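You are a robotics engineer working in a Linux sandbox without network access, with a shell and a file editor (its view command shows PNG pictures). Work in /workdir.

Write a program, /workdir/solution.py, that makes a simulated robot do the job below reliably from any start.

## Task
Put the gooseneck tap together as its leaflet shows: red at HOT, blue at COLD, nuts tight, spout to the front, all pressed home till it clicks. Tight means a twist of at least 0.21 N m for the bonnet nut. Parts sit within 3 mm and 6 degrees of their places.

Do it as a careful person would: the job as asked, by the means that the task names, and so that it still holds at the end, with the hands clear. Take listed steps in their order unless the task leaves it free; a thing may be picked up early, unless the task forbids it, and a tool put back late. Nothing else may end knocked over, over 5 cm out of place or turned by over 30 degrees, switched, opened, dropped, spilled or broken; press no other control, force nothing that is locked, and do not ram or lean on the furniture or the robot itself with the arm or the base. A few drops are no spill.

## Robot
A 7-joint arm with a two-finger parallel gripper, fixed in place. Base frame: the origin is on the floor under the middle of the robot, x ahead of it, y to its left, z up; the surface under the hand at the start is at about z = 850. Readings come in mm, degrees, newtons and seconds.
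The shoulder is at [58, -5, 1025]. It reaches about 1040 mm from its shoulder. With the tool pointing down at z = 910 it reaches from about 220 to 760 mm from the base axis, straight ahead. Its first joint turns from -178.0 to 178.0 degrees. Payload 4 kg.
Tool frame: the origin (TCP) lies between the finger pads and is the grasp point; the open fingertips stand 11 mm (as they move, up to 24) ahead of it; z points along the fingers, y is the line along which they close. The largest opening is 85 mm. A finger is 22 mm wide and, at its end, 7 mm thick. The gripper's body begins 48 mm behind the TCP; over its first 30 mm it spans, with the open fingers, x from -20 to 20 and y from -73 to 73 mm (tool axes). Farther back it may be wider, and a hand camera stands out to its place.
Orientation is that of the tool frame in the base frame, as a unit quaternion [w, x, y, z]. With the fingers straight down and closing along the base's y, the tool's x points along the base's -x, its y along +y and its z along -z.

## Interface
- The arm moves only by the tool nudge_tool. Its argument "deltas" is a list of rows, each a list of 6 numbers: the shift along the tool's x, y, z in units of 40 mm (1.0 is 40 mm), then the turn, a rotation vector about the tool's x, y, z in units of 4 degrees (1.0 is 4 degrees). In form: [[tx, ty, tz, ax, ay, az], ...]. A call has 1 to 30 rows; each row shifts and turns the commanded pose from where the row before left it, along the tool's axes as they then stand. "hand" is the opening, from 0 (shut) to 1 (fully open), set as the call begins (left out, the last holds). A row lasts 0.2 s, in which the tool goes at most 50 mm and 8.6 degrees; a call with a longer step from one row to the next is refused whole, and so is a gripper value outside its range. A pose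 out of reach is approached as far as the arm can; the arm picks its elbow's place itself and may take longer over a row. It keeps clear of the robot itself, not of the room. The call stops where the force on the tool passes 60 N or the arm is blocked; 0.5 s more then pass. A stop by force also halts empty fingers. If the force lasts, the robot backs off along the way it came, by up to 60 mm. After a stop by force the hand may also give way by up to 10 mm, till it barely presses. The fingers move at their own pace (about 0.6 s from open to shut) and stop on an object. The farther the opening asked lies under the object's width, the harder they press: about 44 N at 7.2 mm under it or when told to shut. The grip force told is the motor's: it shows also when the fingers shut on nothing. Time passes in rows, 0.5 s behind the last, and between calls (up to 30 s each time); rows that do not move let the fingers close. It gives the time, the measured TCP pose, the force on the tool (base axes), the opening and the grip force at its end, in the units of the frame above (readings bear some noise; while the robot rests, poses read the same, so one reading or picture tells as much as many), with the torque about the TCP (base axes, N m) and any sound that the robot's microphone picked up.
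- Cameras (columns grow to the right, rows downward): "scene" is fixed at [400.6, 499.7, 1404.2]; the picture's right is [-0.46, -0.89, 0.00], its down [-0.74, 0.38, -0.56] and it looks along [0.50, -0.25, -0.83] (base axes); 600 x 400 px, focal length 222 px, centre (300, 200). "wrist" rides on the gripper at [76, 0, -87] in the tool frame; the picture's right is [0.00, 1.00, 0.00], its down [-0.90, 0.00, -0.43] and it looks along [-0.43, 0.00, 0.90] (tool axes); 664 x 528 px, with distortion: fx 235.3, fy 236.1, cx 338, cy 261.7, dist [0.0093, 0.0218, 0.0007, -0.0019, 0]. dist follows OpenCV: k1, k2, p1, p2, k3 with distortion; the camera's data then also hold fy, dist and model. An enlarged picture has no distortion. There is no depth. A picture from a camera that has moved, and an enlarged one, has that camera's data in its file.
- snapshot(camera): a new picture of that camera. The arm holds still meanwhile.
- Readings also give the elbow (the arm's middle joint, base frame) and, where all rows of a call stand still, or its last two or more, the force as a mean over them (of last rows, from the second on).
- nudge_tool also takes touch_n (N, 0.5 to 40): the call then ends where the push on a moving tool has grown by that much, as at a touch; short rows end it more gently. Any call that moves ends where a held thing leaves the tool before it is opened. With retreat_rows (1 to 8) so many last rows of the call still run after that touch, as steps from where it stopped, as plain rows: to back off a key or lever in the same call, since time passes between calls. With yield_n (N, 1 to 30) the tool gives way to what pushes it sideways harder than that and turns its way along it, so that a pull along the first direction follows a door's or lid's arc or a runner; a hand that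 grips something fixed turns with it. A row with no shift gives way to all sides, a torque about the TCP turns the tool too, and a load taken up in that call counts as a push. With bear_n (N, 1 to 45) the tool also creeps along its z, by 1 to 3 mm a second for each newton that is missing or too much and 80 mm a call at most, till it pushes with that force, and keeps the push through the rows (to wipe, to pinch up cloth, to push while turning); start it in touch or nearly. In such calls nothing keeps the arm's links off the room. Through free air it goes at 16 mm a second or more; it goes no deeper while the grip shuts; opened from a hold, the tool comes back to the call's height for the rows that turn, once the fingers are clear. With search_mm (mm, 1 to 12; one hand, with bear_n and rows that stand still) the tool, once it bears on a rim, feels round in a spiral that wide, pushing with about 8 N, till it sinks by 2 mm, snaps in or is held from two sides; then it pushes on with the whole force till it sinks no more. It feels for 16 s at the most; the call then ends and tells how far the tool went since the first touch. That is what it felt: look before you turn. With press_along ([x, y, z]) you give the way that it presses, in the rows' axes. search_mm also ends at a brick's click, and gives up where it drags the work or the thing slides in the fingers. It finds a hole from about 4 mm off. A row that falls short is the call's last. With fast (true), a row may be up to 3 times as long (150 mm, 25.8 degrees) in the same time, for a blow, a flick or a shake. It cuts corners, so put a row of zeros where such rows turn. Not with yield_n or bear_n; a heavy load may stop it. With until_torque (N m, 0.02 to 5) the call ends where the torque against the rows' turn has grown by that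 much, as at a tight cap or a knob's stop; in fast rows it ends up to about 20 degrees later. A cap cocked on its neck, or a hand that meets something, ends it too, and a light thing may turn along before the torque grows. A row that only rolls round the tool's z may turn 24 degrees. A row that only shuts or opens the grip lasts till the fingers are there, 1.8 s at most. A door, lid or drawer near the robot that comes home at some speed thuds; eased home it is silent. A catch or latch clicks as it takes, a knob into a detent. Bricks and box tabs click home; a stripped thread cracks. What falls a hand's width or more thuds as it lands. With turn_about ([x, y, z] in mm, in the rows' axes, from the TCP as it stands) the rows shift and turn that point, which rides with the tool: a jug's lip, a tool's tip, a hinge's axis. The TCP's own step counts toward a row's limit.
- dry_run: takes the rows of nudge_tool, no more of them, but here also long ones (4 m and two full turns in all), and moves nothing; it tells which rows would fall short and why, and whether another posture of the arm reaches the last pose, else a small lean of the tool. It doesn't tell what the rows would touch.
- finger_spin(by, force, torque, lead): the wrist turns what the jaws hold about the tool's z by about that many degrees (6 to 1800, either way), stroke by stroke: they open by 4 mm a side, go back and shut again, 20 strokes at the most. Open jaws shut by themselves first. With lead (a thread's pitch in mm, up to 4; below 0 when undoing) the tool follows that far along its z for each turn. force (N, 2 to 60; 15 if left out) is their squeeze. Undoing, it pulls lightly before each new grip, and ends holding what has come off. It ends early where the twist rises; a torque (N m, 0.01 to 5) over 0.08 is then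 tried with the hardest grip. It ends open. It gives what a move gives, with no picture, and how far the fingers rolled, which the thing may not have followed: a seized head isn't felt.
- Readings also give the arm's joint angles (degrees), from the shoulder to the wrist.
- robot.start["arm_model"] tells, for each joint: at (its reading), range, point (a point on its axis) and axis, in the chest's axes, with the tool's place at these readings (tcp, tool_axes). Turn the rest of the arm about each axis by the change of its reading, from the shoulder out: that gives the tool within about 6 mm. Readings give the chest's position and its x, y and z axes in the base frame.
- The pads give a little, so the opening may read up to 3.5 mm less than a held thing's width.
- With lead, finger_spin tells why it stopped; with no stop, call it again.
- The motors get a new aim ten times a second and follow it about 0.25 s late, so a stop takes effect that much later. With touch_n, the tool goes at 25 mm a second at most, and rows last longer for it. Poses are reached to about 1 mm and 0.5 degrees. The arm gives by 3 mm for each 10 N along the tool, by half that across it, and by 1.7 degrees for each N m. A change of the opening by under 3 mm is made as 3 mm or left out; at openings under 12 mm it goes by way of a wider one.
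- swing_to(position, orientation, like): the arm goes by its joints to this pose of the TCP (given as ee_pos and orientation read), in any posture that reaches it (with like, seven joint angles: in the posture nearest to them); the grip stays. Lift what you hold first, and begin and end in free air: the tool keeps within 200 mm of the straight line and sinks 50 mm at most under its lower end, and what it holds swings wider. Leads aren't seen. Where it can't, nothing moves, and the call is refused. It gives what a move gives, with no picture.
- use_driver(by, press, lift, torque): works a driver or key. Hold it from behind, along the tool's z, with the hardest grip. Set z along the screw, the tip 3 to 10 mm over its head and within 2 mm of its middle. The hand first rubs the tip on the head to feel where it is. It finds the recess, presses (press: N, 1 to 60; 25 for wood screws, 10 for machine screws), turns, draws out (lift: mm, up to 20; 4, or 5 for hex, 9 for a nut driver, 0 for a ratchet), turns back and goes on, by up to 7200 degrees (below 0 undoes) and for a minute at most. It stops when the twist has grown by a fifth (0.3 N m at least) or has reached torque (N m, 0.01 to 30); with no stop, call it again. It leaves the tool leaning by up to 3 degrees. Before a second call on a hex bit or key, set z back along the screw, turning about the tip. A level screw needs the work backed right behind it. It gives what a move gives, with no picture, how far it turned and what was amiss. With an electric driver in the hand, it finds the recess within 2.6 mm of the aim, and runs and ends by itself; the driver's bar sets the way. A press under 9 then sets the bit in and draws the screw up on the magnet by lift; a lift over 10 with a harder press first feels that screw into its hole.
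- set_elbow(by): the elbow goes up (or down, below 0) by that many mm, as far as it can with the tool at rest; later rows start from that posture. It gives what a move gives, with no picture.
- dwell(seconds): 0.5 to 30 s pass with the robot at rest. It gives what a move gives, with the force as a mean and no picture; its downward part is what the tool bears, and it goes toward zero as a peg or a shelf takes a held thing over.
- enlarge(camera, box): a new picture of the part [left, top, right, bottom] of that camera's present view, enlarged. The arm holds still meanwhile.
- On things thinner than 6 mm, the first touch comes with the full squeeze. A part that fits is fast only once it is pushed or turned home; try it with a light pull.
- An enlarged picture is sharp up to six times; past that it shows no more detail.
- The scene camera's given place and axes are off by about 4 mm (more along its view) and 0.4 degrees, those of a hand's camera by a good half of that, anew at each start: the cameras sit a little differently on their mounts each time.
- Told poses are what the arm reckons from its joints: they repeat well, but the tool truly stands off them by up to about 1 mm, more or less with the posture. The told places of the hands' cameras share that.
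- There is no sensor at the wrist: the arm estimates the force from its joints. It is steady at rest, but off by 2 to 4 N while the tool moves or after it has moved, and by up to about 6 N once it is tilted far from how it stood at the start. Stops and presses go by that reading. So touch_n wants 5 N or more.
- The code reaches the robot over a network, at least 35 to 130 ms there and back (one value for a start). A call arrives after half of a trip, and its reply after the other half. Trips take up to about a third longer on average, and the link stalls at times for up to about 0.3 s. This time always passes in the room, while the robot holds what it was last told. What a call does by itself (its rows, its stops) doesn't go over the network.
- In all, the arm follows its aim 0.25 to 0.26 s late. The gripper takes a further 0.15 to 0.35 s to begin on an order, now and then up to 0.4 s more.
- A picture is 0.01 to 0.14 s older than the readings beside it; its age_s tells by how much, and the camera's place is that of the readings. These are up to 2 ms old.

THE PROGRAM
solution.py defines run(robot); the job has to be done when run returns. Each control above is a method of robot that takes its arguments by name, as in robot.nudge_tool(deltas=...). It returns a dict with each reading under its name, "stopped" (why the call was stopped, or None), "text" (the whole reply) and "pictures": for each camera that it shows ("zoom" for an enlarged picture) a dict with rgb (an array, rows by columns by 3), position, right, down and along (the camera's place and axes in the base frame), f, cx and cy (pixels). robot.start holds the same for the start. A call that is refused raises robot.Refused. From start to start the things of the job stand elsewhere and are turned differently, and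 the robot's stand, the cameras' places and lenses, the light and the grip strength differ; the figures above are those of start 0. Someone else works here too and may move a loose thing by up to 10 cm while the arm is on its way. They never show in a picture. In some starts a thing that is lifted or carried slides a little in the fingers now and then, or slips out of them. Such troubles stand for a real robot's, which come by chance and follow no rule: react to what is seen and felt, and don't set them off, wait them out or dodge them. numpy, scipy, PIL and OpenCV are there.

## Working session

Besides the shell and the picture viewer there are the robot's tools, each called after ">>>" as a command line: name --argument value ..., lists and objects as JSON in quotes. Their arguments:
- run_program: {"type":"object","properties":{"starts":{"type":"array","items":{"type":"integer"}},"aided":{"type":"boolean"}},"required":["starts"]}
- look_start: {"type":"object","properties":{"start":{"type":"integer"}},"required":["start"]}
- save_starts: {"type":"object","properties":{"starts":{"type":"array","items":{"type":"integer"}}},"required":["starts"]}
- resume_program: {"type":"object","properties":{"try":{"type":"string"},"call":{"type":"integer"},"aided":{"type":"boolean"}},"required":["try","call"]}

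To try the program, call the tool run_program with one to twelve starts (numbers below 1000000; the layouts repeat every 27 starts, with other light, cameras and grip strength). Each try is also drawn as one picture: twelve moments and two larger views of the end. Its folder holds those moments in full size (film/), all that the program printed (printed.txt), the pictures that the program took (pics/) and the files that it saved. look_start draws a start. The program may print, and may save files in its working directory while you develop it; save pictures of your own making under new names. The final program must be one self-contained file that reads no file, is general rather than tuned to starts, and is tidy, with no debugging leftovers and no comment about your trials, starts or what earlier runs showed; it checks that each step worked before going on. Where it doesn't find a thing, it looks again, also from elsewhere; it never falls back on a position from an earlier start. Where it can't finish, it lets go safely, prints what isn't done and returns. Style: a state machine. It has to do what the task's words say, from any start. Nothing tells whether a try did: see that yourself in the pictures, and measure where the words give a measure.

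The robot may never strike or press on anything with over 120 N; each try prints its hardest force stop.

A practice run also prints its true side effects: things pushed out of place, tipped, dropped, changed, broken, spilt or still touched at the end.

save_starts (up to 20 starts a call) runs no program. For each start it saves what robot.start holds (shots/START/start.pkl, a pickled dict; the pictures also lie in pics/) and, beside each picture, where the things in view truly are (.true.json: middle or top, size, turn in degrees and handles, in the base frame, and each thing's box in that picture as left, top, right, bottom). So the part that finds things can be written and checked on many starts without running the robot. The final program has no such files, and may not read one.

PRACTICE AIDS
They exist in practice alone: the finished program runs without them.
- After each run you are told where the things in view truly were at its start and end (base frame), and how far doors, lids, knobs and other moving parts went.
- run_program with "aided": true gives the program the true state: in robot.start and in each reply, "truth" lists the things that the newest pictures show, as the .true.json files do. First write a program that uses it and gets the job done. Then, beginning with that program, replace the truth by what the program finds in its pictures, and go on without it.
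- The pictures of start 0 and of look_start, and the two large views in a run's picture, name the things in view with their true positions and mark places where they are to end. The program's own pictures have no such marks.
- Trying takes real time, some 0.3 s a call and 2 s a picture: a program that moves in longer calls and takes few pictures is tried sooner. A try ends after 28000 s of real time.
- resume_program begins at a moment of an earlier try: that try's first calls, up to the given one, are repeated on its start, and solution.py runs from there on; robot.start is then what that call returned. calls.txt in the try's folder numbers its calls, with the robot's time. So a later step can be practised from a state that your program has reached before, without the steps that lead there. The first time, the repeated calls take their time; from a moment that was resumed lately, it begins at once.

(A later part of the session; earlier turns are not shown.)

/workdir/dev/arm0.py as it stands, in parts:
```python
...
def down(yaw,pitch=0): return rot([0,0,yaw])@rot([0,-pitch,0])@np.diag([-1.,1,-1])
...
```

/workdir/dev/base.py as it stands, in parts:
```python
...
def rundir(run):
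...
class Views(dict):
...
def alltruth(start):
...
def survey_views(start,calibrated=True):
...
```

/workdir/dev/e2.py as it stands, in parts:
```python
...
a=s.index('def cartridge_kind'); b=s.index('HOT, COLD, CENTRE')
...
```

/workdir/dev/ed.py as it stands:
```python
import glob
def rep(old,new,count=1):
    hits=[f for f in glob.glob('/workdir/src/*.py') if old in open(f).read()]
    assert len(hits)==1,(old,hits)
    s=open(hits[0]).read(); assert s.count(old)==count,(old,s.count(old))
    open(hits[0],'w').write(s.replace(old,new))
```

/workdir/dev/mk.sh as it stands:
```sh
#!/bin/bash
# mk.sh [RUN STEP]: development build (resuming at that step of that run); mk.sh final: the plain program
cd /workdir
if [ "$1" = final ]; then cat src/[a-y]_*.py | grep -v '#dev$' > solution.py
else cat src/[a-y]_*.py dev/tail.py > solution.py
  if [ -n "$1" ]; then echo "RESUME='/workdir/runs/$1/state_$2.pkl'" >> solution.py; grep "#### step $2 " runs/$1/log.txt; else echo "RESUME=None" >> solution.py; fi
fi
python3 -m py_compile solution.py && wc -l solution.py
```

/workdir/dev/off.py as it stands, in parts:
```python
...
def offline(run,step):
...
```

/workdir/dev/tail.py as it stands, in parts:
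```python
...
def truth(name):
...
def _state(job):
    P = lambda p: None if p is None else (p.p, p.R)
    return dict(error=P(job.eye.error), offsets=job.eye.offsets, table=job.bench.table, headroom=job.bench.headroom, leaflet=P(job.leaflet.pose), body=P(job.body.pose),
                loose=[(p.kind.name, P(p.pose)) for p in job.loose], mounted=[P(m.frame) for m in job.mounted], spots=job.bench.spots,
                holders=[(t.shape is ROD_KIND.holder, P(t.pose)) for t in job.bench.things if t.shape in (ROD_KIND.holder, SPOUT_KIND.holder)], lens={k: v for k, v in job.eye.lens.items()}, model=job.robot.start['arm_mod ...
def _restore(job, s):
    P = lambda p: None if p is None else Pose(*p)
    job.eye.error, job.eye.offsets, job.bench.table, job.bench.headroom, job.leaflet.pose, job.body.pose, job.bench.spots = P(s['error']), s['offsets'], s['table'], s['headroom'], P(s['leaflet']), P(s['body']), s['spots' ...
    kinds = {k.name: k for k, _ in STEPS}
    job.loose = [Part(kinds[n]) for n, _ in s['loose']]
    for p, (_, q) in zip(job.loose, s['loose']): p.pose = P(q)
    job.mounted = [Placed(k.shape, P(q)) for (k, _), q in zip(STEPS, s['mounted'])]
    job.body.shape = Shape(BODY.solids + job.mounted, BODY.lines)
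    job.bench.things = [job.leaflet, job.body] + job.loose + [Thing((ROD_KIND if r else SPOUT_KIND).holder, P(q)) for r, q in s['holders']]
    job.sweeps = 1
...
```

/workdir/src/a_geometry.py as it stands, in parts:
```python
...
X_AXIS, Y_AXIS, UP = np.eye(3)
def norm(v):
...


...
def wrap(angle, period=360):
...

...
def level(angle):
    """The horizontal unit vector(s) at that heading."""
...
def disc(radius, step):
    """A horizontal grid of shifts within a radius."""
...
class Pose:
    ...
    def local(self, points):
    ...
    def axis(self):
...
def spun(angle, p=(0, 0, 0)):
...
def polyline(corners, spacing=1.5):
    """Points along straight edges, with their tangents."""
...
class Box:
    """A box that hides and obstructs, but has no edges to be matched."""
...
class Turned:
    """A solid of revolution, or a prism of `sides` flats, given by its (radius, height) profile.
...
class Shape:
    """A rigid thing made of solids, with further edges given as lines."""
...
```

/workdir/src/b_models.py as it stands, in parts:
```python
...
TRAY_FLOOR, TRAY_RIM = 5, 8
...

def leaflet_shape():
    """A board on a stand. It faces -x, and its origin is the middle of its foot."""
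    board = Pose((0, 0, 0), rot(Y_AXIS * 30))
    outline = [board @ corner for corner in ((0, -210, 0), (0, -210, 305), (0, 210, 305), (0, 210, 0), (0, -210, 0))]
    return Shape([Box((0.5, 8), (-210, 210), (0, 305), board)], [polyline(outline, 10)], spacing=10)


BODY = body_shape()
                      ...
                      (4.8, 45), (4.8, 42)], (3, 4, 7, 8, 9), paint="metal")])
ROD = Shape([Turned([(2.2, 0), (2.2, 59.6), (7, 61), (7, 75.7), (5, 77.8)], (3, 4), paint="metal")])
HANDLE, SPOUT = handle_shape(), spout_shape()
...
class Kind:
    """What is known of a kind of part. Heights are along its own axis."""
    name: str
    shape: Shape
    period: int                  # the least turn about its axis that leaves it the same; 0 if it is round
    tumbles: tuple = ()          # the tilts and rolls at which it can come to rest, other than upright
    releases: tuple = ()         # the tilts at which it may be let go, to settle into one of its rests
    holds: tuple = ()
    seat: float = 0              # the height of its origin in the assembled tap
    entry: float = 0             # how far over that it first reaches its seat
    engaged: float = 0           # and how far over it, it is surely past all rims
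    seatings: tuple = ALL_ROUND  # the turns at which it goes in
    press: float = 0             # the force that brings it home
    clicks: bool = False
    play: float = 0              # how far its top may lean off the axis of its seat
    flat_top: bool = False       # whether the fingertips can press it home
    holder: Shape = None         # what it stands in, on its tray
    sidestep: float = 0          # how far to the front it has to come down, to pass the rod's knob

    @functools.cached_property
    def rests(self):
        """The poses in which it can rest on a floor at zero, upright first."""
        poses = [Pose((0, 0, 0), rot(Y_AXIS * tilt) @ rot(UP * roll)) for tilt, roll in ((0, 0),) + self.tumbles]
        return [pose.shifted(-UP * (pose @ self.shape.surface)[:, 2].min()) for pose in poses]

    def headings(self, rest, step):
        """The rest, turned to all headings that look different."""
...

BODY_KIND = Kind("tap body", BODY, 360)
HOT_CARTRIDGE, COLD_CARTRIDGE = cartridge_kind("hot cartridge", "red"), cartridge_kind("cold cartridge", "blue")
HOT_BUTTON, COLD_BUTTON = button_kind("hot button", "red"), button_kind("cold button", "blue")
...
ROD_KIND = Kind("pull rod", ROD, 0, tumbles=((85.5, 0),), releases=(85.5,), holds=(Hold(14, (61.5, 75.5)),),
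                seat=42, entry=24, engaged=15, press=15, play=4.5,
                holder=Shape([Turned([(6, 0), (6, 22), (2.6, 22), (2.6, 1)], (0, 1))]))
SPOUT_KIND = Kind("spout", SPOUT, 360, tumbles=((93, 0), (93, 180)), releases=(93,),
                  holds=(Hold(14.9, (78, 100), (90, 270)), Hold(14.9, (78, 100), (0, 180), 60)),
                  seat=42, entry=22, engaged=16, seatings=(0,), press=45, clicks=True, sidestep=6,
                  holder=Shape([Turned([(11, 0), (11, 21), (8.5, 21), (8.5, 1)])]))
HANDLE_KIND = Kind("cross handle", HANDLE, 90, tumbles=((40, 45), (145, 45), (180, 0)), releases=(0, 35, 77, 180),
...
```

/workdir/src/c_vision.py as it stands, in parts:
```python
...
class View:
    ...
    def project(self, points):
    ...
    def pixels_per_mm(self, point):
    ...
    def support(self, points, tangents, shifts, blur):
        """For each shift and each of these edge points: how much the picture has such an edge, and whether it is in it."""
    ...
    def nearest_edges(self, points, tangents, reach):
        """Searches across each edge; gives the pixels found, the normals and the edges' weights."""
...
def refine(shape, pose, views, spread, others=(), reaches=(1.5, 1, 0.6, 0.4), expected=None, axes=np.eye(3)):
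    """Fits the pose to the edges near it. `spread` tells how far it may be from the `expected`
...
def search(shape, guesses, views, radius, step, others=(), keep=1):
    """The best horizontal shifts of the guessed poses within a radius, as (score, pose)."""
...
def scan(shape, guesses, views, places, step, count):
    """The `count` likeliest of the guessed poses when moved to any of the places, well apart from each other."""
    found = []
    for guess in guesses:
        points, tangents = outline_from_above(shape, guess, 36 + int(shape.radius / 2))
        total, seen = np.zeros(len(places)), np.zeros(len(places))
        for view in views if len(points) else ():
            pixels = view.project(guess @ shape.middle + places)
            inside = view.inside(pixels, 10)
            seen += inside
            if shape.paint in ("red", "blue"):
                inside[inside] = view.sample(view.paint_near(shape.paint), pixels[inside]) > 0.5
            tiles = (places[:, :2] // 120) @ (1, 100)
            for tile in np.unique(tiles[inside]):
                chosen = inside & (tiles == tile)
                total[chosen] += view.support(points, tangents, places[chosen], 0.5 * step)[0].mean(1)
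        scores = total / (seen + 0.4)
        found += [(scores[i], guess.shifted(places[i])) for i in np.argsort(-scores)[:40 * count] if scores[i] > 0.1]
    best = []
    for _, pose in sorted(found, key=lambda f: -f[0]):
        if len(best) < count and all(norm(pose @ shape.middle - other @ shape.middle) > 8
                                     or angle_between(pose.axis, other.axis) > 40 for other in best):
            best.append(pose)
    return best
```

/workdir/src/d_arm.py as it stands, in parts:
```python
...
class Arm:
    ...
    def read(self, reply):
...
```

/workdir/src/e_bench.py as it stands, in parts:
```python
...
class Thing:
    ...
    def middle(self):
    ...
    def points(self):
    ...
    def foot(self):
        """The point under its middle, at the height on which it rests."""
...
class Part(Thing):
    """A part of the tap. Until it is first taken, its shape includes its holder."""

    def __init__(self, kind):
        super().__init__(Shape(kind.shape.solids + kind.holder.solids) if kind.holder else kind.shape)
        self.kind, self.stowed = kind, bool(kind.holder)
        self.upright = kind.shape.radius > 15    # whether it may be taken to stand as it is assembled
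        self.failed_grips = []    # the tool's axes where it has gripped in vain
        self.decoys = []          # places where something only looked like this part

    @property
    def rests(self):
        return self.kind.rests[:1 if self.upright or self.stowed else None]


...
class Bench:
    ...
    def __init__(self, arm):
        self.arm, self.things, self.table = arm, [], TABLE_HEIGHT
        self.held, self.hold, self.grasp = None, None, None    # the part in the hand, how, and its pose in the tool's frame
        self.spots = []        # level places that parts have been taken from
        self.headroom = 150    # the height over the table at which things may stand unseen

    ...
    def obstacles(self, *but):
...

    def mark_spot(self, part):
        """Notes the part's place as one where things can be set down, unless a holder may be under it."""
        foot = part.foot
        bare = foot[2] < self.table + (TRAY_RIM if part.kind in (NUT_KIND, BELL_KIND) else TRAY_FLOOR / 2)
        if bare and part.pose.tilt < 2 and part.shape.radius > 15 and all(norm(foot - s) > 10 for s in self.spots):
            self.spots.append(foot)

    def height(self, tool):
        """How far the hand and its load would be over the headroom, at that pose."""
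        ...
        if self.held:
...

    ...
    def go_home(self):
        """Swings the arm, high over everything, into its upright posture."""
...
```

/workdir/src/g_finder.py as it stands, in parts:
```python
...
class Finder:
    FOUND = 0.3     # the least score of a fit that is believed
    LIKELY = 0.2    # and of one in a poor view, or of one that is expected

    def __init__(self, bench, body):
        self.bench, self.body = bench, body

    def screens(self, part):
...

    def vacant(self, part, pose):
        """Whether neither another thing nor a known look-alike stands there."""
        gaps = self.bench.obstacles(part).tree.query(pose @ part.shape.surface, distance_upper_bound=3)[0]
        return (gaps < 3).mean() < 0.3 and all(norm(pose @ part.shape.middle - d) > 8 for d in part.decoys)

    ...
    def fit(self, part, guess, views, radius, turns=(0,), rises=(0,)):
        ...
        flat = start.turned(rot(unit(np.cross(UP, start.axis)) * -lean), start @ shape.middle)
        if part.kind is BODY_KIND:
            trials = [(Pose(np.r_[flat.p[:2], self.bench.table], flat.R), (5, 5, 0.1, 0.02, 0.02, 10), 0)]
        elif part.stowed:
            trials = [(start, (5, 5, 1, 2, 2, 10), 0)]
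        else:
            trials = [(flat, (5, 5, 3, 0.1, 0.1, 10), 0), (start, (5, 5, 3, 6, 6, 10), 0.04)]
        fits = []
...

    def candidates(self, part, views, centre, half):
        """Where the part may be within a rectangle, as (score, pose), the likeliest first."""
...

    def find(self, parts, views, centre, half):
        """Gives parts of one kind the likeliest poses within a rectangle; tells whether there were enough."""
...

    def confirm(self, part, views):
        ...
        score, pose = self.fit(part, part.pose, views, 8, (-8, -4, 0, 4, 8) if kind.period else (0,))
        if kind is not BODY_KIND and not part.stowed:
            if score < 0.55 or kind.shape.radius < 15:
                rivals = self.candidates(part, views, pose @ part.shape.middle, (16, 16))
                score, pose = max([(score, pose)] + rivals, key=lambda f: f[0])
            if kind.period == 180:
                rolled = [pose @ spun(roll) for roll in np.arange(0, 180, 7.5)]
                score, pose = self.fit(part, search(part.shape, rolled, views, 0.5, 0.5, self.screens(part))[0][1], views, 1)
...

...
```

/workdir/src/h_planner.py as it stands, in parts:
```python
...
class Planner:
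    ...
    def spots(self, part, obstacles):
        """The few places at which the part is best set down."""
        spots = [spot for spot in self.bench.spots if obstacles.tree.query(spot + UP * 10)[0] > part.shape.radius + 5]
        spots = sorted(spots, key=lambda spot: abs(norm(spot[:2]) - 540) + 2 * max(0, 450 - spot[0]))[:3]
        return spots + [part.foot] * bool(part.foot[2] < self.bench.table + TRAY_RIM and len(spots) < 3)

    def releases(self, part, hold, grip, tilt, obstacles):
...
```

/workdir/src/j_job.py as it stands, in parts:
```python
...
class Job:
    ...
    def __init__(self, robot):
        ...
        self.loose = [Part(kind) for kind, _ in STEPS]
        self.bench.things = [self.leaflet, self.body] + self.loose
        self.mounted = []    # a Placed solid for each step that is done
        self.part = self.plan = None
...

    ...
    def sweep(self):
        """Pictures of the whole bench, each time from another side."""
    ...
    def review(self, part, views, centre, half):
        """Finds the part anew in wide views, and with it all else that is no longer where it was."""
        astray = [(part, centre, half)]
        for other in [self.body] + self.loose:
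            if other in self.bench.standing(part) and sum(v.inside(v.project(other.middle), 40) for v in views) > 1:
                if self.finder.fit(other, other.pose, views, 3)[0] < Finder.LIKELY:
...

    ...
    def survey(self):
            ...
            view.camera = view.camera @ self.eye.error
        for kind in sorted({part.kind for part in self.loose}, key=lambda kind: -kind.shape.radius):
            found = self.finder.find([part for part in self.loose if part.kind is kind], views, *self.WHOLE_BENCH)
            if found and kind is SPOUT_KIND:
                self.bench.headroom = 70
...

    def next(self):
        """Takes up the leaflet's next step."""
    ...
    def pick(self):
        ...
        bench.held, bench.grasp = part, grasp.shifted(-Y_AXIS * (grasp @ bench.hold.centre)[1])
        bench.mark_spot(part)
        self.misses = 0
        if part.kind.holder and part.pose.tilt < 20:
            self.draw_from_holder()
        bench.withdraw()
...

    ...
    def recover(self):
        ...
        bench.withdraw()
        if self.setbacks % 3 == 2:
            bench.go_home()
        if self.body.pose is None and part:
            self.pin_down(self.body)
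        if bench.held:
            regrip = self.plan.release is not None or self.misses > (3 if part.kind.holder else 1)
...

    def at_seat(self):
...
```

View /workdir/dev/m1.png

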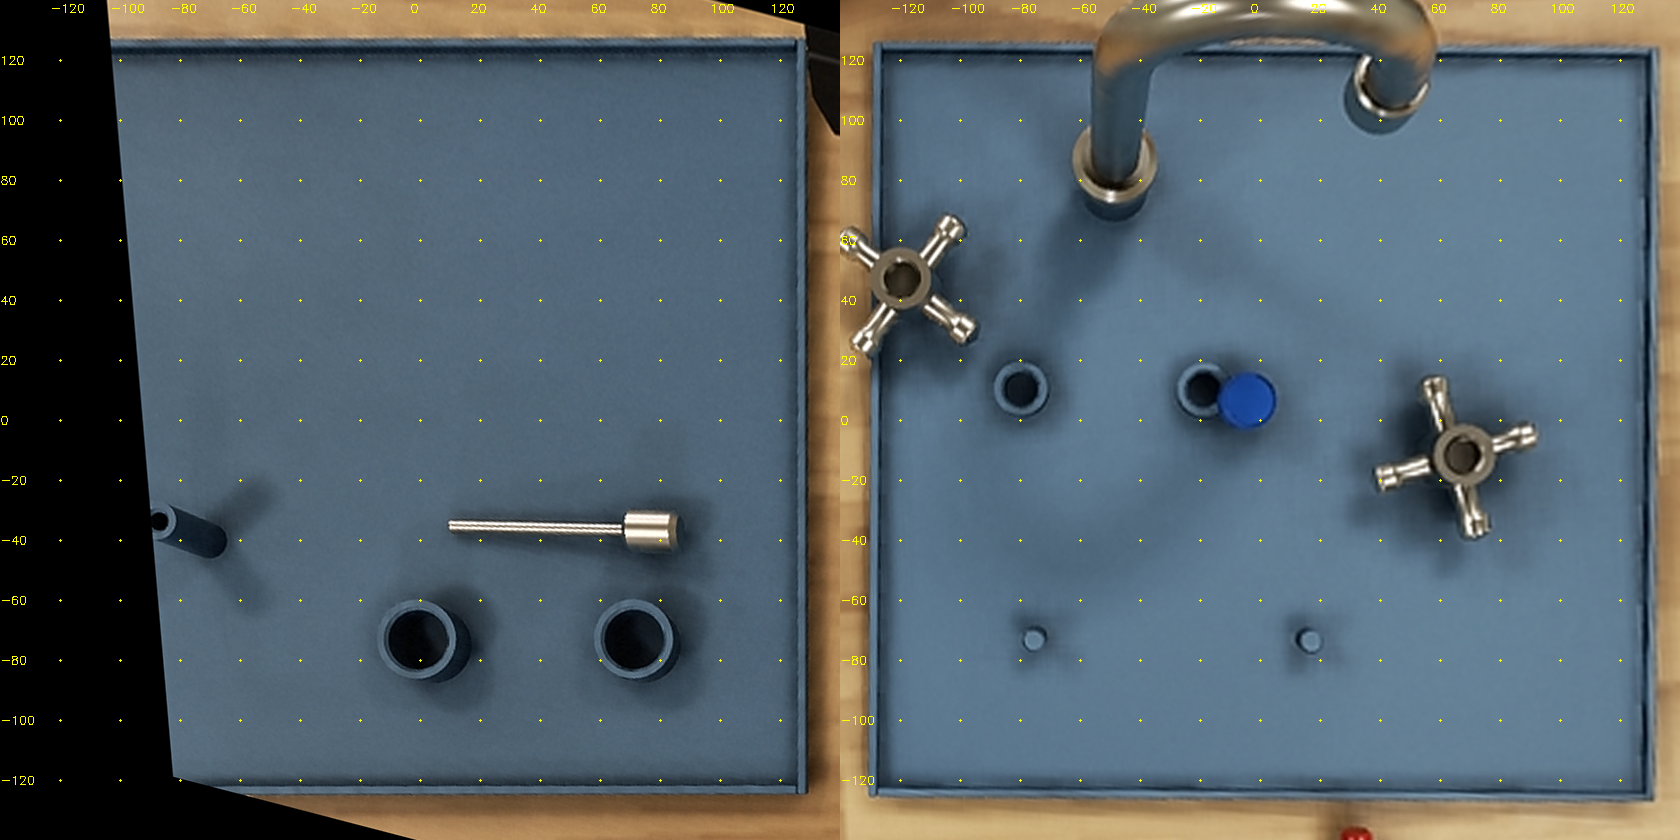

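```bash
cd /workdir/dev; cat > tr2.py <<'EOF'
from off import *
def tray(holders,rim=8):
    corners=[(-130,-125),(130,-125),(130,125),(-130,125),(-130,-125)]
    return Shape(holders,[polyline([(x,y,rim) for x,y in corners],4)])
def cup(x,y,ro,ri,h): return Turned([(ro,5),(ro,h),(ri,h),(ri,6)],(1,2),at=(x,y,0)) if ri else Turned([(ro,5),(ro,h)],(1,),at=(x,y,0))
def fit(views,pose,x,name):
    x=np.array(x,float)
    def pts(x):
        c=cup(*x); return [c.ring(r,x[4],1e9) for r in x[2:4] if r]
    ang=np.arange(0,360,10.)
    def ring(x): return np.vstack([level(ang)*r+(x[0],x[1],x[4]) for r in x[2:4] if r>0.5]),np.vstack([level(ang+90) for r in x[2:4] if r>0.5])
    best=max(((sum(v.support(pose@ring(np.r_[x[:4],h])[0],ring(x)[1]@pose.R.T,disc(4,.5),0.4)[0].sum(1) for v in views),h) for h in np.arange(8,31.)),key=lambda b:b[0].max())
    x[4]=best[1]; x[:2]+=(disc(4,.5)[best[0].argmax()]@pose.R)[:2]
    for reach in (1,.7,.5):
        E=[v.nearest_edges(pose@ring(x)[0],ring(x)[1]@pose.R.T,max(1.5,reach*v.pixels_per_mm(pose.p))) for v in views]
        x=least_squares(lambda x:np.concatenate([((v.project(pose@ring(x)[0])-f)*n).sum(1)*w for v,(f,n,w) in zip(views,E)]),x,loss='soft_l1',f_scale=.5).x
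    print(name,x.round(1))
for st in (0,14,23,26):
    run=f'019_start{st}'; V=Views(run); job=offline(run,4); vs=[V[n] for n in sorted(V.info)[:8]]
    for v in vs: v.camera=v.camera@job.eye.error
    T={t['name']:t for t in alltruth(st)}
    for name,hs in (('tap parts tray',[(5,-75,12.6,10,20),(75,-75,12.6,10,20)]),('tap trim tray',[(-80,10,8.5,5.3,12),(-20,10,8.5,5.3,12),(-75,-72,3.7,0,12),(15,-72,3.7,0,12)])):
        if name not in T: continue
        pose=spun(T[name]['yaw'],np.r_[T[name]['centre'][:2],job.bench.table]); sh=tray([cup(*hs[0])])
        pose=refine(Shape([Box((0,1),(0,1),(0,1))],sh.lines),pose,vs,(3,3,.1,.02,.02,2)); print(st,name,pose.p,pose.yaw,T[name]['centre'])
        for h in hs: fit(vs,pose,h,'  ')
EOF
python3 tr2.py
```

```text
0 tap trim tray [ 498.43 -106.4   850.07] -89.69939729379583 [498.0, -107.0, 863.0]
   [-79.8  10.1   8.8   5.5  11.1]
   [-19.8   9.9   8.7   5.5  10.9]Traceback (most recent call last):
  File "/workdir/dev/tr2.py", line 26, in <module>
    for h in hs: fit(vs,pose,h,'  ')
                 ~~~^^^^^^^^^^^^^^^^
  File "/workdir/dev/tr2.py", line 16, in fit
    x=least_squares(lambda x:np.concatenate([((v.project(pose@ring(x)[0])-f)*n).sum(1)*w for v,(f,n,w) in zip(views,E)]),x,loss='soft_l1',f_scale=.5).x
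      ~~~~~~~~~~~~~^^^^^^^^^^^^^^^^^^^^^^^^^^^^^^^^^^^^^^^^^^^^^^^^^^^^^^^^^^^^^^^^^^^^^^^^^^^^^^^^^^^^^^^^^^^^^^^^^^^^^^^^^^^^^^^^^^^^^^^^^^^^^^^^^^
    return func(*args, **kwargs)
    result = trf(vector_fun.fun, vector_fun.jac, x0, f0, J0, lb, ub, ftol, xtol,
                 gtol, max_nfev, x_scale, loss_function, tr_solver,
                 tr_options.copy(), verbose, callback=callback_wrapped)
    return trf_no_bounds(
        fun, jac, x0, f0, J0, ftol, xtol, gtol, max_nfev, x_scale,
        loss_function, tr_solver, tr_options, verbose, callback=callback)
    f_new = fun(x_new)
    self._update_fun()
    ~~~~~~~~~~~~~~~~^^
    self.f = self.fun_wrapped(xp_copy(self.x))
             ~~~~~~~~~~~~~~~~^^^^^^^^^^^^^^^^^
    return np.atleast_1d(self.fun(x))
                         ~~~~~~~~^^^
    return self.f(x, *self.args, **self.kwargs)
           ~~~~~~^^^^^^^^^^^^^^^^^^^^^^^^^^^^^^
  File "/workdir/dev/tr2.py", line 16, in <lambda>
    x=least_squares(lambda x:np.concatenate([((v.project(pose@ring(x)[0])-f)*n).sum(1)*w for v,(f,n,w) in zip(views,E)]),x,loss='soft_l1',f_scale=.5).x
                                                              ~~~~^^^
  File "/workdir/dev/tr2.py", line 11, in ring
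    def ring(x): return np.vstack([level(ang)*r+(x[0],x[1],x[4]) for r in x[2:4] if r>0.5]),np.vstack([level(ang+90) for r in x[2:4] if r>0.5])
                        ~~~~~~~~~^^^^^^^^^^^^^^^^^^^^^^^^^^^^^^^^^^^^^^^^^^^^^^^^^^^^^^^^^^
    return _nx.concatenate(arrs, 0, dtype=dtype, casting=casting)
           ~~~~~~~~~~~~~~~^^^^^^^^^^^^^^^^^^^^^^^^^^^^^^^^^^^^^^^
ValueError: need at least one array to concatenate
```

```bash
cd /workdir/dev; sed -i 's/    def ring(x): .*/    k=4 if x[3] else 3\n    def ring(x): return np.vstack([level(ang)*r+(x[0],x[1],x[4]) for r in x[2:k]]),np.vstack([level(ang+90) for r in x[2:k]])/' tr2.py; python3 tr2.py
```

```text
0 tap trim tray [ 498.43 -106.4   850.07] -89.69939729379583 [498.0, -107.0, 863.0]
   [-79.8  10.1   8.8   5.5  11.1]
   [-19.8   9.9   8.7   5.5  10.9]
   [-74.2 -70.3   2.8   0.    8.2]
   [ 15.3 -71.7   3.6   0.    6.1]
14 tap parts tray [502.7  438.73 848.75] -88.83267136082127 [503.0, 439.0, 864.0]
   [  2.7 -75.5  12.8   9.7  15.1]
   [ 73.  -75.6  12.8   9.6  15.1]
23 tap parts tray [514.36 443.68 849.46] -85.70698944328191 [514.0, 443.0, 864.0]
   [  5.3 -75.   13.    9.2  16.2]
   [ 75.3 -75.1  13.    8.9  16.5]
26 tap trim tray [ 550.52 -122.14  850.02] -93.29510700488197 [551.0, -122.0, 863.0]
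   [-79.6  10.    8.5   5.6  11.1]
   [-19.7   9.9   8.6   5.5  11.6]
   [-75.4 -72.4   3.4   0.    7.1]
   [ 14.  -72.7   3.2   0.    7.7]
```

```bash
cd /workdir/dev; cat > e3.py <<'EOF'
from ed import rep
rep('''def leaflet_shape():''','''def tray_shape(holders):
    """A flat tray with a low rim. Each holder on it is given by its x and y, its outer and inner radius and its top."""
    solids = [Turned([(outer, TRAY_FLOOR), (outer, top), (inner, top), (inner, TRAY_FLOOR + 1)], (1, 2)[:1 + (inner > 0)],
                     at=(x, y, 0)) for x, y, outer, inner, top in holders]
    for s in (-1, 1):
        solids += [Box((s * 127.5, s * 130), (-125, 125), (0, TRAY_RIM)), Box((-130, 130), (s * 122.5, s * 125), (0, TRAY_RIM))]
    rim = [(x, y, TRAY_RIM) for x, y in ((-130, -125), (130, -125), (130, 125), (-130, 125), (-130, -125))]
    return Shape(solids, [polyline(rim, 4)])


def leaflet_shape():''')
rep('''    holder: Shape = None         # what it stands in, on its tray
''','''    holder: tuple = ()           # the tray and the place on it in which it is kept, if it can't stand by itself
''')
rep('''BODY_KIND = Kind("tap body", BODY, 360)
''','''BODY_KIND = Kind("tap body", BODY, 360, likenesses=(0, 180))
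PARTS_TRAY = Kind("parts tray", tray_shape([(5, -75, 12.8, 9.5, 16.5), (75, -75, 12.8, 9.5, 16.5), (-70, -40, 6, 2.6, 28)]),
                  90, likenesses=(0, 90, 180, 270))
TRIM_TRAY = Kind("trim tray", tray_shape([(-80, 10, 8.7, 5.5, 11), (-20, 10, 8.7, 5.5, 11), (-75, -72, 3.5, 0, 9),
                                          (15, -72, 3.5, 0, 9), (-50, 78, 11, 8.5, 26)]), 90, likenesses=(0, 90, 180, 270))
''')
rep('''    period: int                  # the least turn about its axis that leaves it the same; 0 if it is round
''','''    period: int                  # the least turn about its axis that leaves its outline the same; 0 if it is round
    likenesses: tuple = (0,)     # the turns at which it looks much the same
''')
rep('''    holds: tuple = ()
''','''    holds: tuple = ()            # none if it is not to be moved
''')
rep('''press=15, play=4.5,
                holder=Shape([Turned([(6, 0), (6, 22), (2.6, 22), (2.6, 1)], (0, 1))]))''','''press=15, play=4.5, holder=(PARTS_TRAY, (-70, -40, TRAY_FLOOR)))''')
rep('''                  holder=Shape([Turned([(11, 0), (11, 21), (8.5, 21), (8.5, 1)])]))''','''                  holder=(TRIM_TRAY, (-50, 78, TRAY_FLOOR)))''')
rep('''(2.2, 59.6), (7, 61), (7, 75.7), (5, 77.8)], (3, 4), paint''','''(2.2, 59.6), (5, 59.7), (7, 61.6), (7, 75.7), (5, 77.8)], (0, 3, 4, 5), paint''')
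rep('''    """A part of the tap. Until it is first taken, its shape includes its holder."""

    def __init__(self, kind):
        super().__init__(Shape(kind.shape.solids + kind.holder.solids) if kind.holder else kind.shape)
        self.kind, self.stowed = kind, bool(kind.holder)
''','''    """A part of the tap, or a tray."""

    def __init__(self, kind):
        super().__init__(kind.shape)
        self.kind = kind
''')
rep('''        return self.kind.rests[:1 if self.upright or self.stowed else None]
''','''        return self.kind.rests[:1 if self.upright else None]

    @property
    def stowed(self):
        return bool(self.kind.holder) and self.pose.tilt < 20
''')
rep('''        self.spots = []        # level places that parts have been taken from
''','''        self.trays = {kind: Part(kind) for kind in (PARTS_TRAY, TRIM_TRAY)}
''')
s=open('/workdir/src/e_bench.py').read(); a=s.index('    def mark_spot'); b=s.index('    def height')
open('/workdir/src/e_bench.py','w').write(s[:a]+s[b:])
rep('''        bench.mark_spot(part)
''','')
rep('''        """The few places at which the part is best set down."""
        spots = [spot for spot in self.bench.spots if obstacles.tree.query(spot + UP * 10)[0] > part.shape.radius + 5]
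        spots = sorted(spots, key=lambda spot: abs(norm(spot[:2]) - 540) + 2 * max(0, 450 - spot[0]))[:3]
        return spots + [part.foot] * bool(part.foot[2] < self.bench.table + TRAY_RIM and len(spots) < 3)
''','''        """The few free places on the trays at which the part is best set down; failing those, its own place."""
        places = [place for tray in self.bench.trays.values() if tray.pose is not None
                  for place in tray.pose @ (disc(110, 10) + UP * TRAY_FLOOR)]
        rooms = [obstacles.tree.query(place)[0] - part.shape.radius for place in places]
        costs = [abs(norm(place[:2]) - 540) + 5 * max(0, 40 - room) for place, room in zip(places, rooms)]
        spots = []
        for i in np.argsort(costs):
            if len(spots) < 3 and rooms[i] > 0 and all(norm(places[i] - spot) > 80 for spot in spots):
                spots.append(places[i])
        return spots or [part.foot]
''')
rep('''        if part.kind.holder and part.pose.tilt < 20:
''','''        if part.stowed:
''')
rep('''        if part.stowed:
            self.bench.things.append(Thing(part.kind.holder, Pose(part.pose.p)))
            part.shape, part.stowed = part.kind.shape, False
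''','')
rep('''        self.bench.things = [self.leaflet, self.body] + self.loose
''','''        self.trays = list(self.bench.trays.values())
        self.bench.things = [self.leaflet, self.body] + self.trays + self.loose
''')
rep('''        for other in [self.body] + self.loose:
''','''        for other in [self.body] + self.trays + self.loose:
''')
rep('''        for kind in sorted({part.kind for part in self.loose}, key=lambda kind: -kind.shape.radius):
            found = self.finder.find([part for part in self.loose if part.kind is kind], views, *self.WHOLE_BENCH)
''','''        things = self.trays + self.loose
        for kind in sorted({thing.kind for thing in things}, key=lambda kind: (-kind.shape.radius, kind.name)):
            found = self.finder.find([thing for thing in things if thing.kind is kind], views, *self.WHOLE_BENCH)
''')
rep('''        if self.setbacks % 3 == 2:
            bench.go_home()
''','''        if self.setbacks % 3 == 2:
            bench.go_home()
        if self.setbacks % 3 == 0 and part and part.pose is not None and not bench.held and not self.at_seat():
            self.review(part, self.sweep(), part.middle[:2], (60, 60))
''')
# finder
rep('''        gaps = self.bench.obstacles(part).tree.query(pose @ part.shape.surface, distance_upper_bound=3)[0]
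''','''        points = pose @ part.shape.surface
        upper = points[points[:, 2] > (points[:, 2].min() + points[:, 2].max()) / 2]
        gaps = self.bench.obstacles(part).tree.query(upper, distance_upper_bound=3)[0]
''')
rep('''        if part.kind is BODY_KIND:
            trials = [(Pose(''','''        if not part.kind.holds:
            trials = [(Pose(''')
rep('''        elif part.stowed:
''','''        elif part.kind.holder and start.tilt < 20:
''')
s=open('/workdir/src/g_finder.py').read(); a=s.index('    def candidates'); b=s.index('    def find(')
open('/workdir/src/g_finder.py','w').write(s[:a]+'''    def in_holder(self, part, views):
        """The likeliest poses of the part in its holder; none if it has no holder that is known."""
        tray, place = part.kind.holder or (None, None)
        if not tray or self.bench.trays[tray].pose is None:
            return []
        guesses = [self.bench.trays[tray].pose @ Pose(place) @ pose for pose in part.kind.headings(Pose(), 6)]
        return [pose for _, pose in search(part.shape, guesses, views, 4, 1, self.screens(part), keep=2)]

    def candidates(self, part, views, centre, half):
        """Where the part may be within a rectangle, as (score, pose), the likeliest first."""
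        kind, size, table = part.kind, part.shape.radius, self.bench.table
        step, turn = next((step, turn) for least, step, turn in self.GRAINS if size > least)
        rises = np.array((-0.5, 0.5) if kind.holds else (0,)) * TRAY_FLOOR
        ticks = [np.arange(c - h, c + h, step) for c, h in zip(centre, half)]
        places = np.stack(np.meshgrid(*ticks, [table + rises[-1]]), -1).reshape(-1, 3)
        if not part.upright and self.body.pose is not None:
            x, y, _ = np.abs(self.body.pose.local(places)).T
            places[:, 2] = np.select([(x < 78) & (y < 26), (x < 95) & (y < 45)], [table + 40, table + 28], places[:, 2])
        starts = self.in_holder(part, views)
        guesses = [pose for rest in part.rests[bool(starts):] for pose in kind.headings(rest, turn)]
        found = []
        for guess in starts + scan(part.shape, guesses, views, places, step, 14 if kind.holds else 4):
            if self.vacant(part, guess):
                round_ = not kind.period and abs(guess.axis[2]) > 0.99
                turns = np.add.outer((0,) if round_ else (-turn / 2, 0, turn / 2), kind.likenesses).ravel()
                found.append(self.fit(part, guess, views, max(3, step), turns, rises))
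        return sorted(found, key=lambda f: -f[0])

'''+s[b:])
rep('''    LIKELY = 0.2    # and of one in a poor view, or of one that is expected
''','''    LIKELY = 0.2    # and of one in a poor view, or of one that is expected
    GRAINS = (150, 7, 4), (90, 4, 6), (50, 3, 10), (27, 2.5, 10), (0, 2.2, 20)    # a radius, and the steps to search by
''')
rep('''        if kind is not BODY_KIND and not part.stowed:
            if score < 0.55 or kind.shape.radius < 15:
                rivals = self.candidates(part, views, pose @ part.shape.middle, (16, 16))
''','''        if kind.holds and not (part.stowed and score > self.FOUND):
            if score < 0.55 or kind.shape.radius < 15:
                rivals = self.candidates(part, views, pose @ part.shape.middle, [max(16, kind.shape.radius + 5)] * 2)
''')
rep('''        if len(best) < count and all(norm(pose @ shape.middle - other @ shape.middle) > 8
''','''        if len(best) < count and all(norm(pose @ shape.middle - other @ shape.middle) > max(8, shape.radius / 4)
''')
s=open('tail.py').read()
s=s.replace(' spots=job.bench.spots,','').replace(", job.bench.spots = "," = ").replace(", s['spots']","")
s=s.replace("holders=[(t.shape is ROD_KIND.holder, P(t.pose)) for t in job.bench.things if t.shape in (ROD_KIND.holder, SPOUT_KIND.holder)]","trays=[P(t.pose) for t in job.trays]")
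s=s.replace("job.loose + [Thing((ROD_KIND if r else SPOUT_KIND).holder, P(q)) for r, q in s['holders']]","job.trays + job.loose\n    for t, q in zip(job.trays, s.get('trays', ())): t.pose = P(q)")
open('tail.py','w').write(s)
EOF
python3 e3.py && ./mk.sh && cat > sv.py <<'EOF'
from off import *
def note(*a,**k):
    if a[0]=='find': print('  ',a[1],[(float(s),p.astype(int).tolist(),t) for s,p,t in a[2]],end='')
for run in sys.argv[1:]:
    V=Views(run); d=rundir(run); st=int(d.split('start')[-1]); job=offline(run,0); vs=[V[n] for n in sorted(V.info)[:8]]; print(run)
    for v in vs: v.camera=v.camera@job.eye.error
    things=job.trays+job.loose
    for t in things: t.pose=None
    for kind in sorted({t.kind for t in things},key=lambda k:(-k.shape.radius,k.name)):
        t0=time.time(); P=[t for t in things if t.kind is kind]; job.finder.find(P,vs,*job.WHOLE_BENCH)
        T=truth(st,kind.name)
        print(f' {time.time()-t0:.0f}s',[None if p.pose is None else (round(min([norm(p.middle-t['centre']) for t in T],default=-1)),round(p.pose.yaw)) for p in P],flush=True)
EOF
(python3 sv.py 019_start0 019_start14 > o1.txt 2>&1 &); python3 sv.py 019_start26 019_start23 > o2.txt 2>&1;  while pgrep -f sv.py >/dev/null; do sleep 2; done; cat o1.txt o2.txt
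```

```text
1896 solution.py
019_start0
find parts tray [(np.float64(0.83), array([500., 491., 864.]), 0), (np.float64(0.4), array([ 499., -107.,  864.]), 0), (np.float64(0.37), array([420., 491., 864.]), 0)]
 6s [(-1, -90)]
find trim tray [(np.float64(0.58), array([ 501., -105.,  863.]), 0), (np.float64(0.34), array([497., 488., 863.]), 0), (np.float64(0.22), array([ 527., -362.,  863.]), 0)]
 6s [(4, -90)]
find spout [(np.float64(0.61), array([577., -90., 922.]), 2), (np.float64(0.61), array([577., -90., 922.]), 2)]
 6s [(3, 1)]
find pull rod [(np.float64(0.68), array([463., 563., 891.]), 0)]
 0s [(4, -90)]
find bell cover [(np.float64(0.76), array([543., 594., 879.]), 0), (np.float64(0.73), array([569., 508., 877.]), 2), (np.float64(0.31), array([501., 419., 871.]), 0)]
 5s [(2, 0), (1, 0)]
find cold cartridge [(np.float64(0.51), array([398., 247., 882.]), 0), (np.float64(0.26), array([607.,  -9., 881.]), 0), (np.float64(0.17), array([401., 254., 887.]), 0)]
 5s [(1, 13)]
find hot cartridge [(np.float64(0.6), array([414., 435., 886.]), 0), (np.float64(0.02), array([425., 416., 886.]), 0), (np.float64(0.0), array([ 676., -259.,  885.]), 0)]
 2s [(1, -209)]
find cross handle [(np.float64(0.6), array([449., -11., 867.]), 0), (np.float64(0.39), array([ 362., -128.,  863.]), 0), (np.float64(0.2), array([ 684., -452.,  862.]), 0)]
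 11s [(1, 39), (1, 68)]
find bonnet nut [(np.float64(0.86), array([500., 416., 861.]), 0), (np.float64(0.86), array([500., 487., 860.]), 0), (np.float64(0.38), array([ 686., -304.,  859.]), 0)]
 9s [(2, 30), (3, 30)]
find cold button [(np.float64(0.53), array([606.,  -9., 862.]), 0), (np.float64(0.49), array([606., -10., 866.]), 180), (np.float64(0.37), array([608.,  -9., 862.]), 90)]
 9s [(3, 0)]
find hot button [(np.float64(0.53), array([592., -76., 862.]), 180), (np.float64(0.49), array([592., -76., 857.]), 0), (np.float64(0.38), array([590., -74., 864.]), 90)]
 9s [(-1, 0)]
019_start14
find parts tray [(np.float64(0.85), array([502., 441., 863.]), 0), (np.float64(0.42), array([ 501., -160.,  863.]), 0), (np.float64(0.39), array([424., 439., 863.]), 0)]
 7s [(2, -89)]
find trim tray [(np.float64(0.24), array([ 524., -415.,  862.]), 0), (np.float64(0.24), array([530., 102., 862.]), 0)]
 5s [(-1, 0)]
find spout [(np.float64(0.09), array([ 480., -371.,  925.]), 1), (np.float64(0.07), array([ 480., -370.,  920.]), 1)]
 5s [None]
find pull rod [(np.float64(0.64), array([462., 511., 891.]), 2)]
 0s [(3, -89)]
find bell cover [(np.float64(0.75), array([561., 464., 874.]), 3), (np.float64(0.74), array([592., 398., 875.]), 3), (np.float64(0.26), array([502., 370., 871.]), 0)]
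 7s [(3, 0), (2, 0)]
find cold cartridge [(np.float64(0.59), array([396., 227., 879.]), 0), (np.float64(0.36), array([ 546., -219.,  880.]), 0), (np.float64(0.2), array([ 549., -215.,  880.]), 0)]
 5s [(2, 82)]
find hot cartridge [(np.float64(0.61), array([385., 158., 880.]), 0), (np.float64(0.16), array([599.,  -8., 879.]), 0), (np.float64(0.0), array([ 682., -309.,  878.]), 0)]
 3s [(1, -228)]
find cross handle [(np.float64(0.42), array([440., -54., 866.]), 0), (np.float64(0.37), array([526., -18., 861.]), 0), (np.float64(0.25), array([552., 197., 866.]), 0)]
 11s [(1, 28), (2, 79)]
find bonnet nut [(np.float64(0.87), array([503., 411., 860.]), 0), (np.float64(0.86), array([504., 366., 860.]), 0), (np.float64(0.34), array([509., 358., 856.]), 0)]
 7s [(3, 31), (3, 32)]
find cold button [(np.float64(0.76), array([ 546., -219.,  861.]), 0), (np.float64(0.65), array([ 546., -219.,  866.]), 180), (np.float64(0.08), array([510., -80., 859.]), 180)]
 11s [(1, 0)]
find hot button [(np.float64(0.64), array([599.,  -9., 858.]), 90), (np.float64(0.56), array([599.,  -8., 858.]), 180), (np.float64(0.41), array([599.,  -8., 856.]), 0)]
 6s [(2, 88)]
019_start26
find parts tray [(np.float64(0.71), array([564., 493., 864.]), 0), (np.float64(0.4), array([485., 495., 864.]), 0), (np.float64(0.4), array([413., 419., 864.]), 0)]
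 6s [(-1, -91)]
find trim tray [(np.float64(0.63), array([ 550., -123.,  863.]), 0), (np.float64(0.28), array([576., 480., 863.]), 0), (np.float64(0.17), array([548., 308., 863.]), 0)]
 6s [(1, -93)]
find spout [(np.float64(0.62), array([ 629., -111.,  923.]), 2), (np.float64(0.36), array([627., -47., 926.]), 2)]
 6s [(1, -3)]
find pull rod [(np.float64(0.0), array([519., 564., 896.]), 1)]
 0s [None]
find bell cover [(np.float64(0.76), array([578., 556., 877.]), 3), (np.float64(0.74), array([659., 567., 872.]), 3), (np.float64(0.32), array([558., 485., 873.]), 0)]
 6s [(1, 0), (6, 0)]
find cold cartridge [(np.float64(0.57), array([465., 268., 881.]), 0), (np.float64(0.29), array([ 557., -117.,  880.]), 0), (np.float64(0.26), array([466., 274., 883.]), 0)]
 7s [(1, 23)]
find hot cartridge [(np.float64(0.43), array([508., 314., 880.]), 0), (np.float64(0.15), array([504., 320., 888.]), 0), (np.float64(0.13), array([510., 306., 880.]), 0)]
 4s [(1, 21)]
find cross handle [(np.float64(0.57), array([ 535., -182.,  867.]), 0), (np.float64(0.56), array([599.,  -9., 866.]), 0), (np.float64(0.39), array([556., 581., 862.]), 0)]
 10s [(1, 16), (1, 48)]
find bonnet nut [(np.float64(0.88), array([563., 416., 861.]), 0), (np.float64(0.88), array([567., 486., 861.]), 0), (np.float64(0.41), array([561., 479., 857.]), 0)]
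 8s [(1, 27), (1, 27)]
find cold button [(np.float64(0.72), array([ 557., -117.,  862.]), 0), (np.float64(0.59), array([ 557., -117.,  867.]), 180), (np.float64(0.25), array([ 562., -101.,  858.]), 10)]
 6s [(1, 0)]
find hot button [(np.float64(0.41), array([ 405., -146.,  861.]), 180), (np.float64(0.36), array([ 405., -147.,  860.]), 90), (np.float64(0.35), array([ 405., -145.,  858.]), 90)]
 8s [(3, 0)]
019_start23
find parts tray [(np.float64(0.34), array([536., 190., 863.]), 0), (np.float64(0.34), array([ 501., -160.,  863.]), 0), (np.float64(0.26), array([ 523., -415.,  863.]), 0)]
 7s [(254, 4)]
find trim tray [(np.float64(0.5), array([ 500., -160.,  862.]), 0), (np.float64(0.35), array([515., 437., 862.]), 0), (np.float64(0.26), array([ 523., -415.,  862.]), 0)]
 7s [(-1, -91)]
find spout [(np.float64(0.58), array([ 579., -144.,  921.]), 2), (np.float64(0.58), array([ 579., -144.,  921.]), 2)]
 6s [(3, 0)]
find pull rod [(np.float64(0.07), array([467., 148., 896.]), 2)]
 0s [None]
find bell cover [(np.float64(0.7), array([599., 518., 877.]), 3), (np.float64(0.64), array([609., 424., 877.]), 3), (np.float64(0.35), array([505., 471., 872.]), 0)]
 5s [(0, 0), (0, 0)]
find cold cartridge [(np.float64(0.51), array([408., 356., 884.]), 0), (np.float64(0.34), array([ 592., -151.,  880.]), 0), (np.float64(0.01), array([440., 433., 877.]), 0)]
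 3s [(2, 29)]
find hot cartridge [(np.float64(0.42), array([377., 273., 880.]), 0), (np.float64(0.28), array([ 570., -245.,  880.]), 6), (np.float64(0.18), array([380., 277., 885.]), 5)]
 4s [(1, -245)]
find cross handle [(np.float64(0.61), array([ 400., -198.,  866.]), 0), (np.float64(0.45), array([434., -19., 863.]), 0), (np.float64(0.34), array([ 571., -245.,  860.]), 0)]
 13s [(1, 13), (1, 62)]
find bonnet nut [(np.float64(0.85), array([503., 365., 859.]), 0), (np.float64(0.84), array([508., 478., 858.]), 0), (np.float64(0.5), array([507., 363., 857.]), 0)]
 10s [(3, -4), (4, 9)]
find cold button [(np.float64(0.55), array([ 593., -154.,  856.]), 0), (np.float64(0.53), array([ 594., -154.,  860.]), 180), (np.float64(0.32), array([ 592., -154.,  859.]), 90)]
 9s [(6, 0)]
find hot button [(np.float64(0.81), array([ 572., -246.,  861.]), 0), (np.float64(0.71), array([ 571., -246.,  865.]), 180), (np.float64(0.48), array([ 572., -245.,  862.]), 90)]
 5s [(1, 0)]
```

```bash
cd /workdir/dev; cat > e4.py <<'EOF'
from ed import rep
rep('''    rim = [(x, y, TRAY_RIM) for x, y in ((-130, -125), (130, -125), (130, 125), (-130, 125), (-130, -125))]
    return Shape(solids, [polyline(rim, 4)])
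''','''    around = np.array([(-1, -1, 1), (1, -1, 1), (1, 1, 1), (-1, 1, 1), (-1, -1, 1)])
    return Shape(solids, [polyline(around * (130, 125, TRAY_RIM), 1.5), polyline(around * (127.5, 122.5, TRAY_RIM), 3)])
''')
rep('''                  90, likenesses=(0, 90, 180, 270))''','''                  180, likenesses=(0, 180))''')
rep(''', 90, likenesses=(0, 90, 180, 270))''',''', 180, likenesses=(0, 180))''')
rep("(150, 7, 4)","(150, 6, 3)")
rep("search(part.shape, guesses, views, 4, 1, self.screens(part), keep=2)","search(part.shape, guesses, views, 10, 1.5, self.screens(part), keep=2)")
rep("            if kind.period == 180:\n                rolled","            if kind in (HOT_CARTRIDGE, COLD_CARTRIDGE):\n                rolled")
EOF
python3 e4.py; sed -i 's/^def note(\*a,\*\*k):/def note(*a,**k):\n    return/; s/for kind in sorted({t.kind for t in things},key=lambda k:(-k.shape.radius,k.name)):/for kind in sorted({t.kind for t in things},key=lambda k:(-k.shape.radius,k.name))[:4]:/' sv.py; cat > sv2.py <<'EOF'
from off import *
import base
base.note=lambda *a,**k: None
def note(*a,**k): pass
g=base.Finder.find.__globals__; last=[]
g['note']=lambda *a,**k: last.append([round(float(s),2) for s,_,_ in a[2]]) if a[0]=='find' else None
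for run in sys.argv[1:]:
    d=rundir(run); st=int(d.split('start')[-1])
    if run.startswith('013'):
        job=offline('019_start0',0); vs,job.body.pose=survey_views(st); job.bench.table=job.body.pose.p[2]; job.leaflet.pose=None
    else:
        V=Views(run); job=offline(run,0); vs=[V[n] for n in sorted(V.info)[:8]]
        for v in vs: v.camera=v.camera@job.eye.error
    things=job.trays+job.loose; print(run,end=' ')
    for t in things: t.pose=None
    for kind in sorted({t.kind for t in things},key=lambda k:(-k.shape.radius,k.name))[:4]:
        t0=time.time(); P=[t for t in things if t.kind is kind]; job.finder.find(P,vs,*job.WHOLE_BENCH)
        T=truth(st,kind.name)
        print(f'| {kind.name} {time.time()-t0:.0f}s',last[-1],[None if p.pose is None else min([(round(norm(p.middle-t['centre'])),round(wrap(p.pose.yaw-t['yaw']))) for t in T],default=p.pose.p.round().tolist()) for p in P],end=' ',flush=True)
    print()
EOF
(python3 sv2.py 019_start0 019_start14 013_start10 013_start18 013_start2 > o1.txt 2>&1 &); python3 sv2.py 019_start26 019_start23 013_start20 013_start22 013_start6 013_start9 > o2.txt 2>&1;  while pgrep -f sv2.py >/dev/null; do sleep 2; done; cat o1.txt o2.txt
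```

```text
019_start0 | parts tray 17s [0.65, 0.51, 0.36] [[498.0, -104.0, 850.0]] | trim tray 18s [0.77, 0.68, 0.35] [(0, 0)] | spout 6s [0.61, 0.61] [(3, 1)] | pull rod 0s [0.03] [None] 
019_start14 | parts tray 18s [0.55, 0.55, 0.34] [(6, -90)] | trim tray 17s [0.68, 0.65, 0.34] [[502.0, 441.0, 849.0]] | spout 5s [0.1, 0.08] [None] | pull rod 0s [0.02] [None] 
013_start10 | parts tray 16s [0.86, 0.67, 0.3] [[604.0, 444.0, 850.0]] | trim tray 17s [0.77, 0.49, 0.19] [(1, 0)] | spout 4s [0.73, 0.53] [(1, 0)] | pull rod 0s [0.61] [(2, 0)] 
013_start18 | parts tray 15s [0.83, 0.63, 0.41] [[550.0, 391.0, 850.0]] | trim tray 17s [0.76, 0.66, 0.4] [(1, 1)] | spout 5s [0.76, 0.75] [(2, 1)] | pull rod 0s [0.65] [(2, 0)] 
013_start2 | parts tray 16s [0.89, 0.64, 0.33] [[567.0, 491.0, 850.0]] | trim tray 16s [0.74, 0.58, 0.32] [(1, 0)] | spout 5s [0.66, 0.43] [(1, 0)] | pull rod 0s [0.78] [(3, 0)] 
019_start26 | parts tray 18s [0.64, 0.58, 0.32] [[550.0, -123.0, 850.0]] | trim tray 18s [0.74, 0.57, 0.31] [(1, 0)] | spout 7s [0.62, 0.62] [(1, 0)] | pull rod 0s [0.01] [None] 
019_start23 | parts tray 16s [0.8, 0.55, 0.36] [(1, 0)] | trim tray 18s [0.65, 0.63, 0.36] [[514.0, 443.0, 849.0]] | spout 5s [0.14, 0.12] [None] | pull rod 0s [0.56] [(1, 0)] 
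013_start20 | parts tray 15s [0.86, 0.63, 0.3] [(1, 0)] | trim tray 16s [0.76, 0.66, 0.3] [[504.0, -116.0, 849.0]] | spout 5s [0.71, 0.71] [(2, 0)] | pull rod 0s [0.68] [(4, 0)] 
013_start22 | parts tray 18s [0.66, 0.39, 0.38] [[498.0, -213.0, 850.0]] | trim tray 20s [0.78, 0.37, 0.36] [(3, 0)] | spout 9s [0.68, 0.68] [(3, 0)] | pull rod 0s [0.0] [None] 
013_start6 | parts tray 16s [0.84, 0.61, 0.35] [(0, 0)] | trim tray 16s [0.74, 0.66, 0.33] [[546.0, -161.0, 850.0]] | spout 5s [0.69, 0.69] [(1, 0)] | pull rod 0s [0.69] [[529.0, 522.0, 857.0]] 
013_start9 | parts tray 15s [0.82, 0.65, 0.32] [[556.0, 313.0, 850.0]] | trim tray 15s [0.66, 0.64, 0.34] [(568, 0)] | spout 6s [0.09, 0.07] [None] | pull rod 0s [0.69] [(1, 0)] 
```

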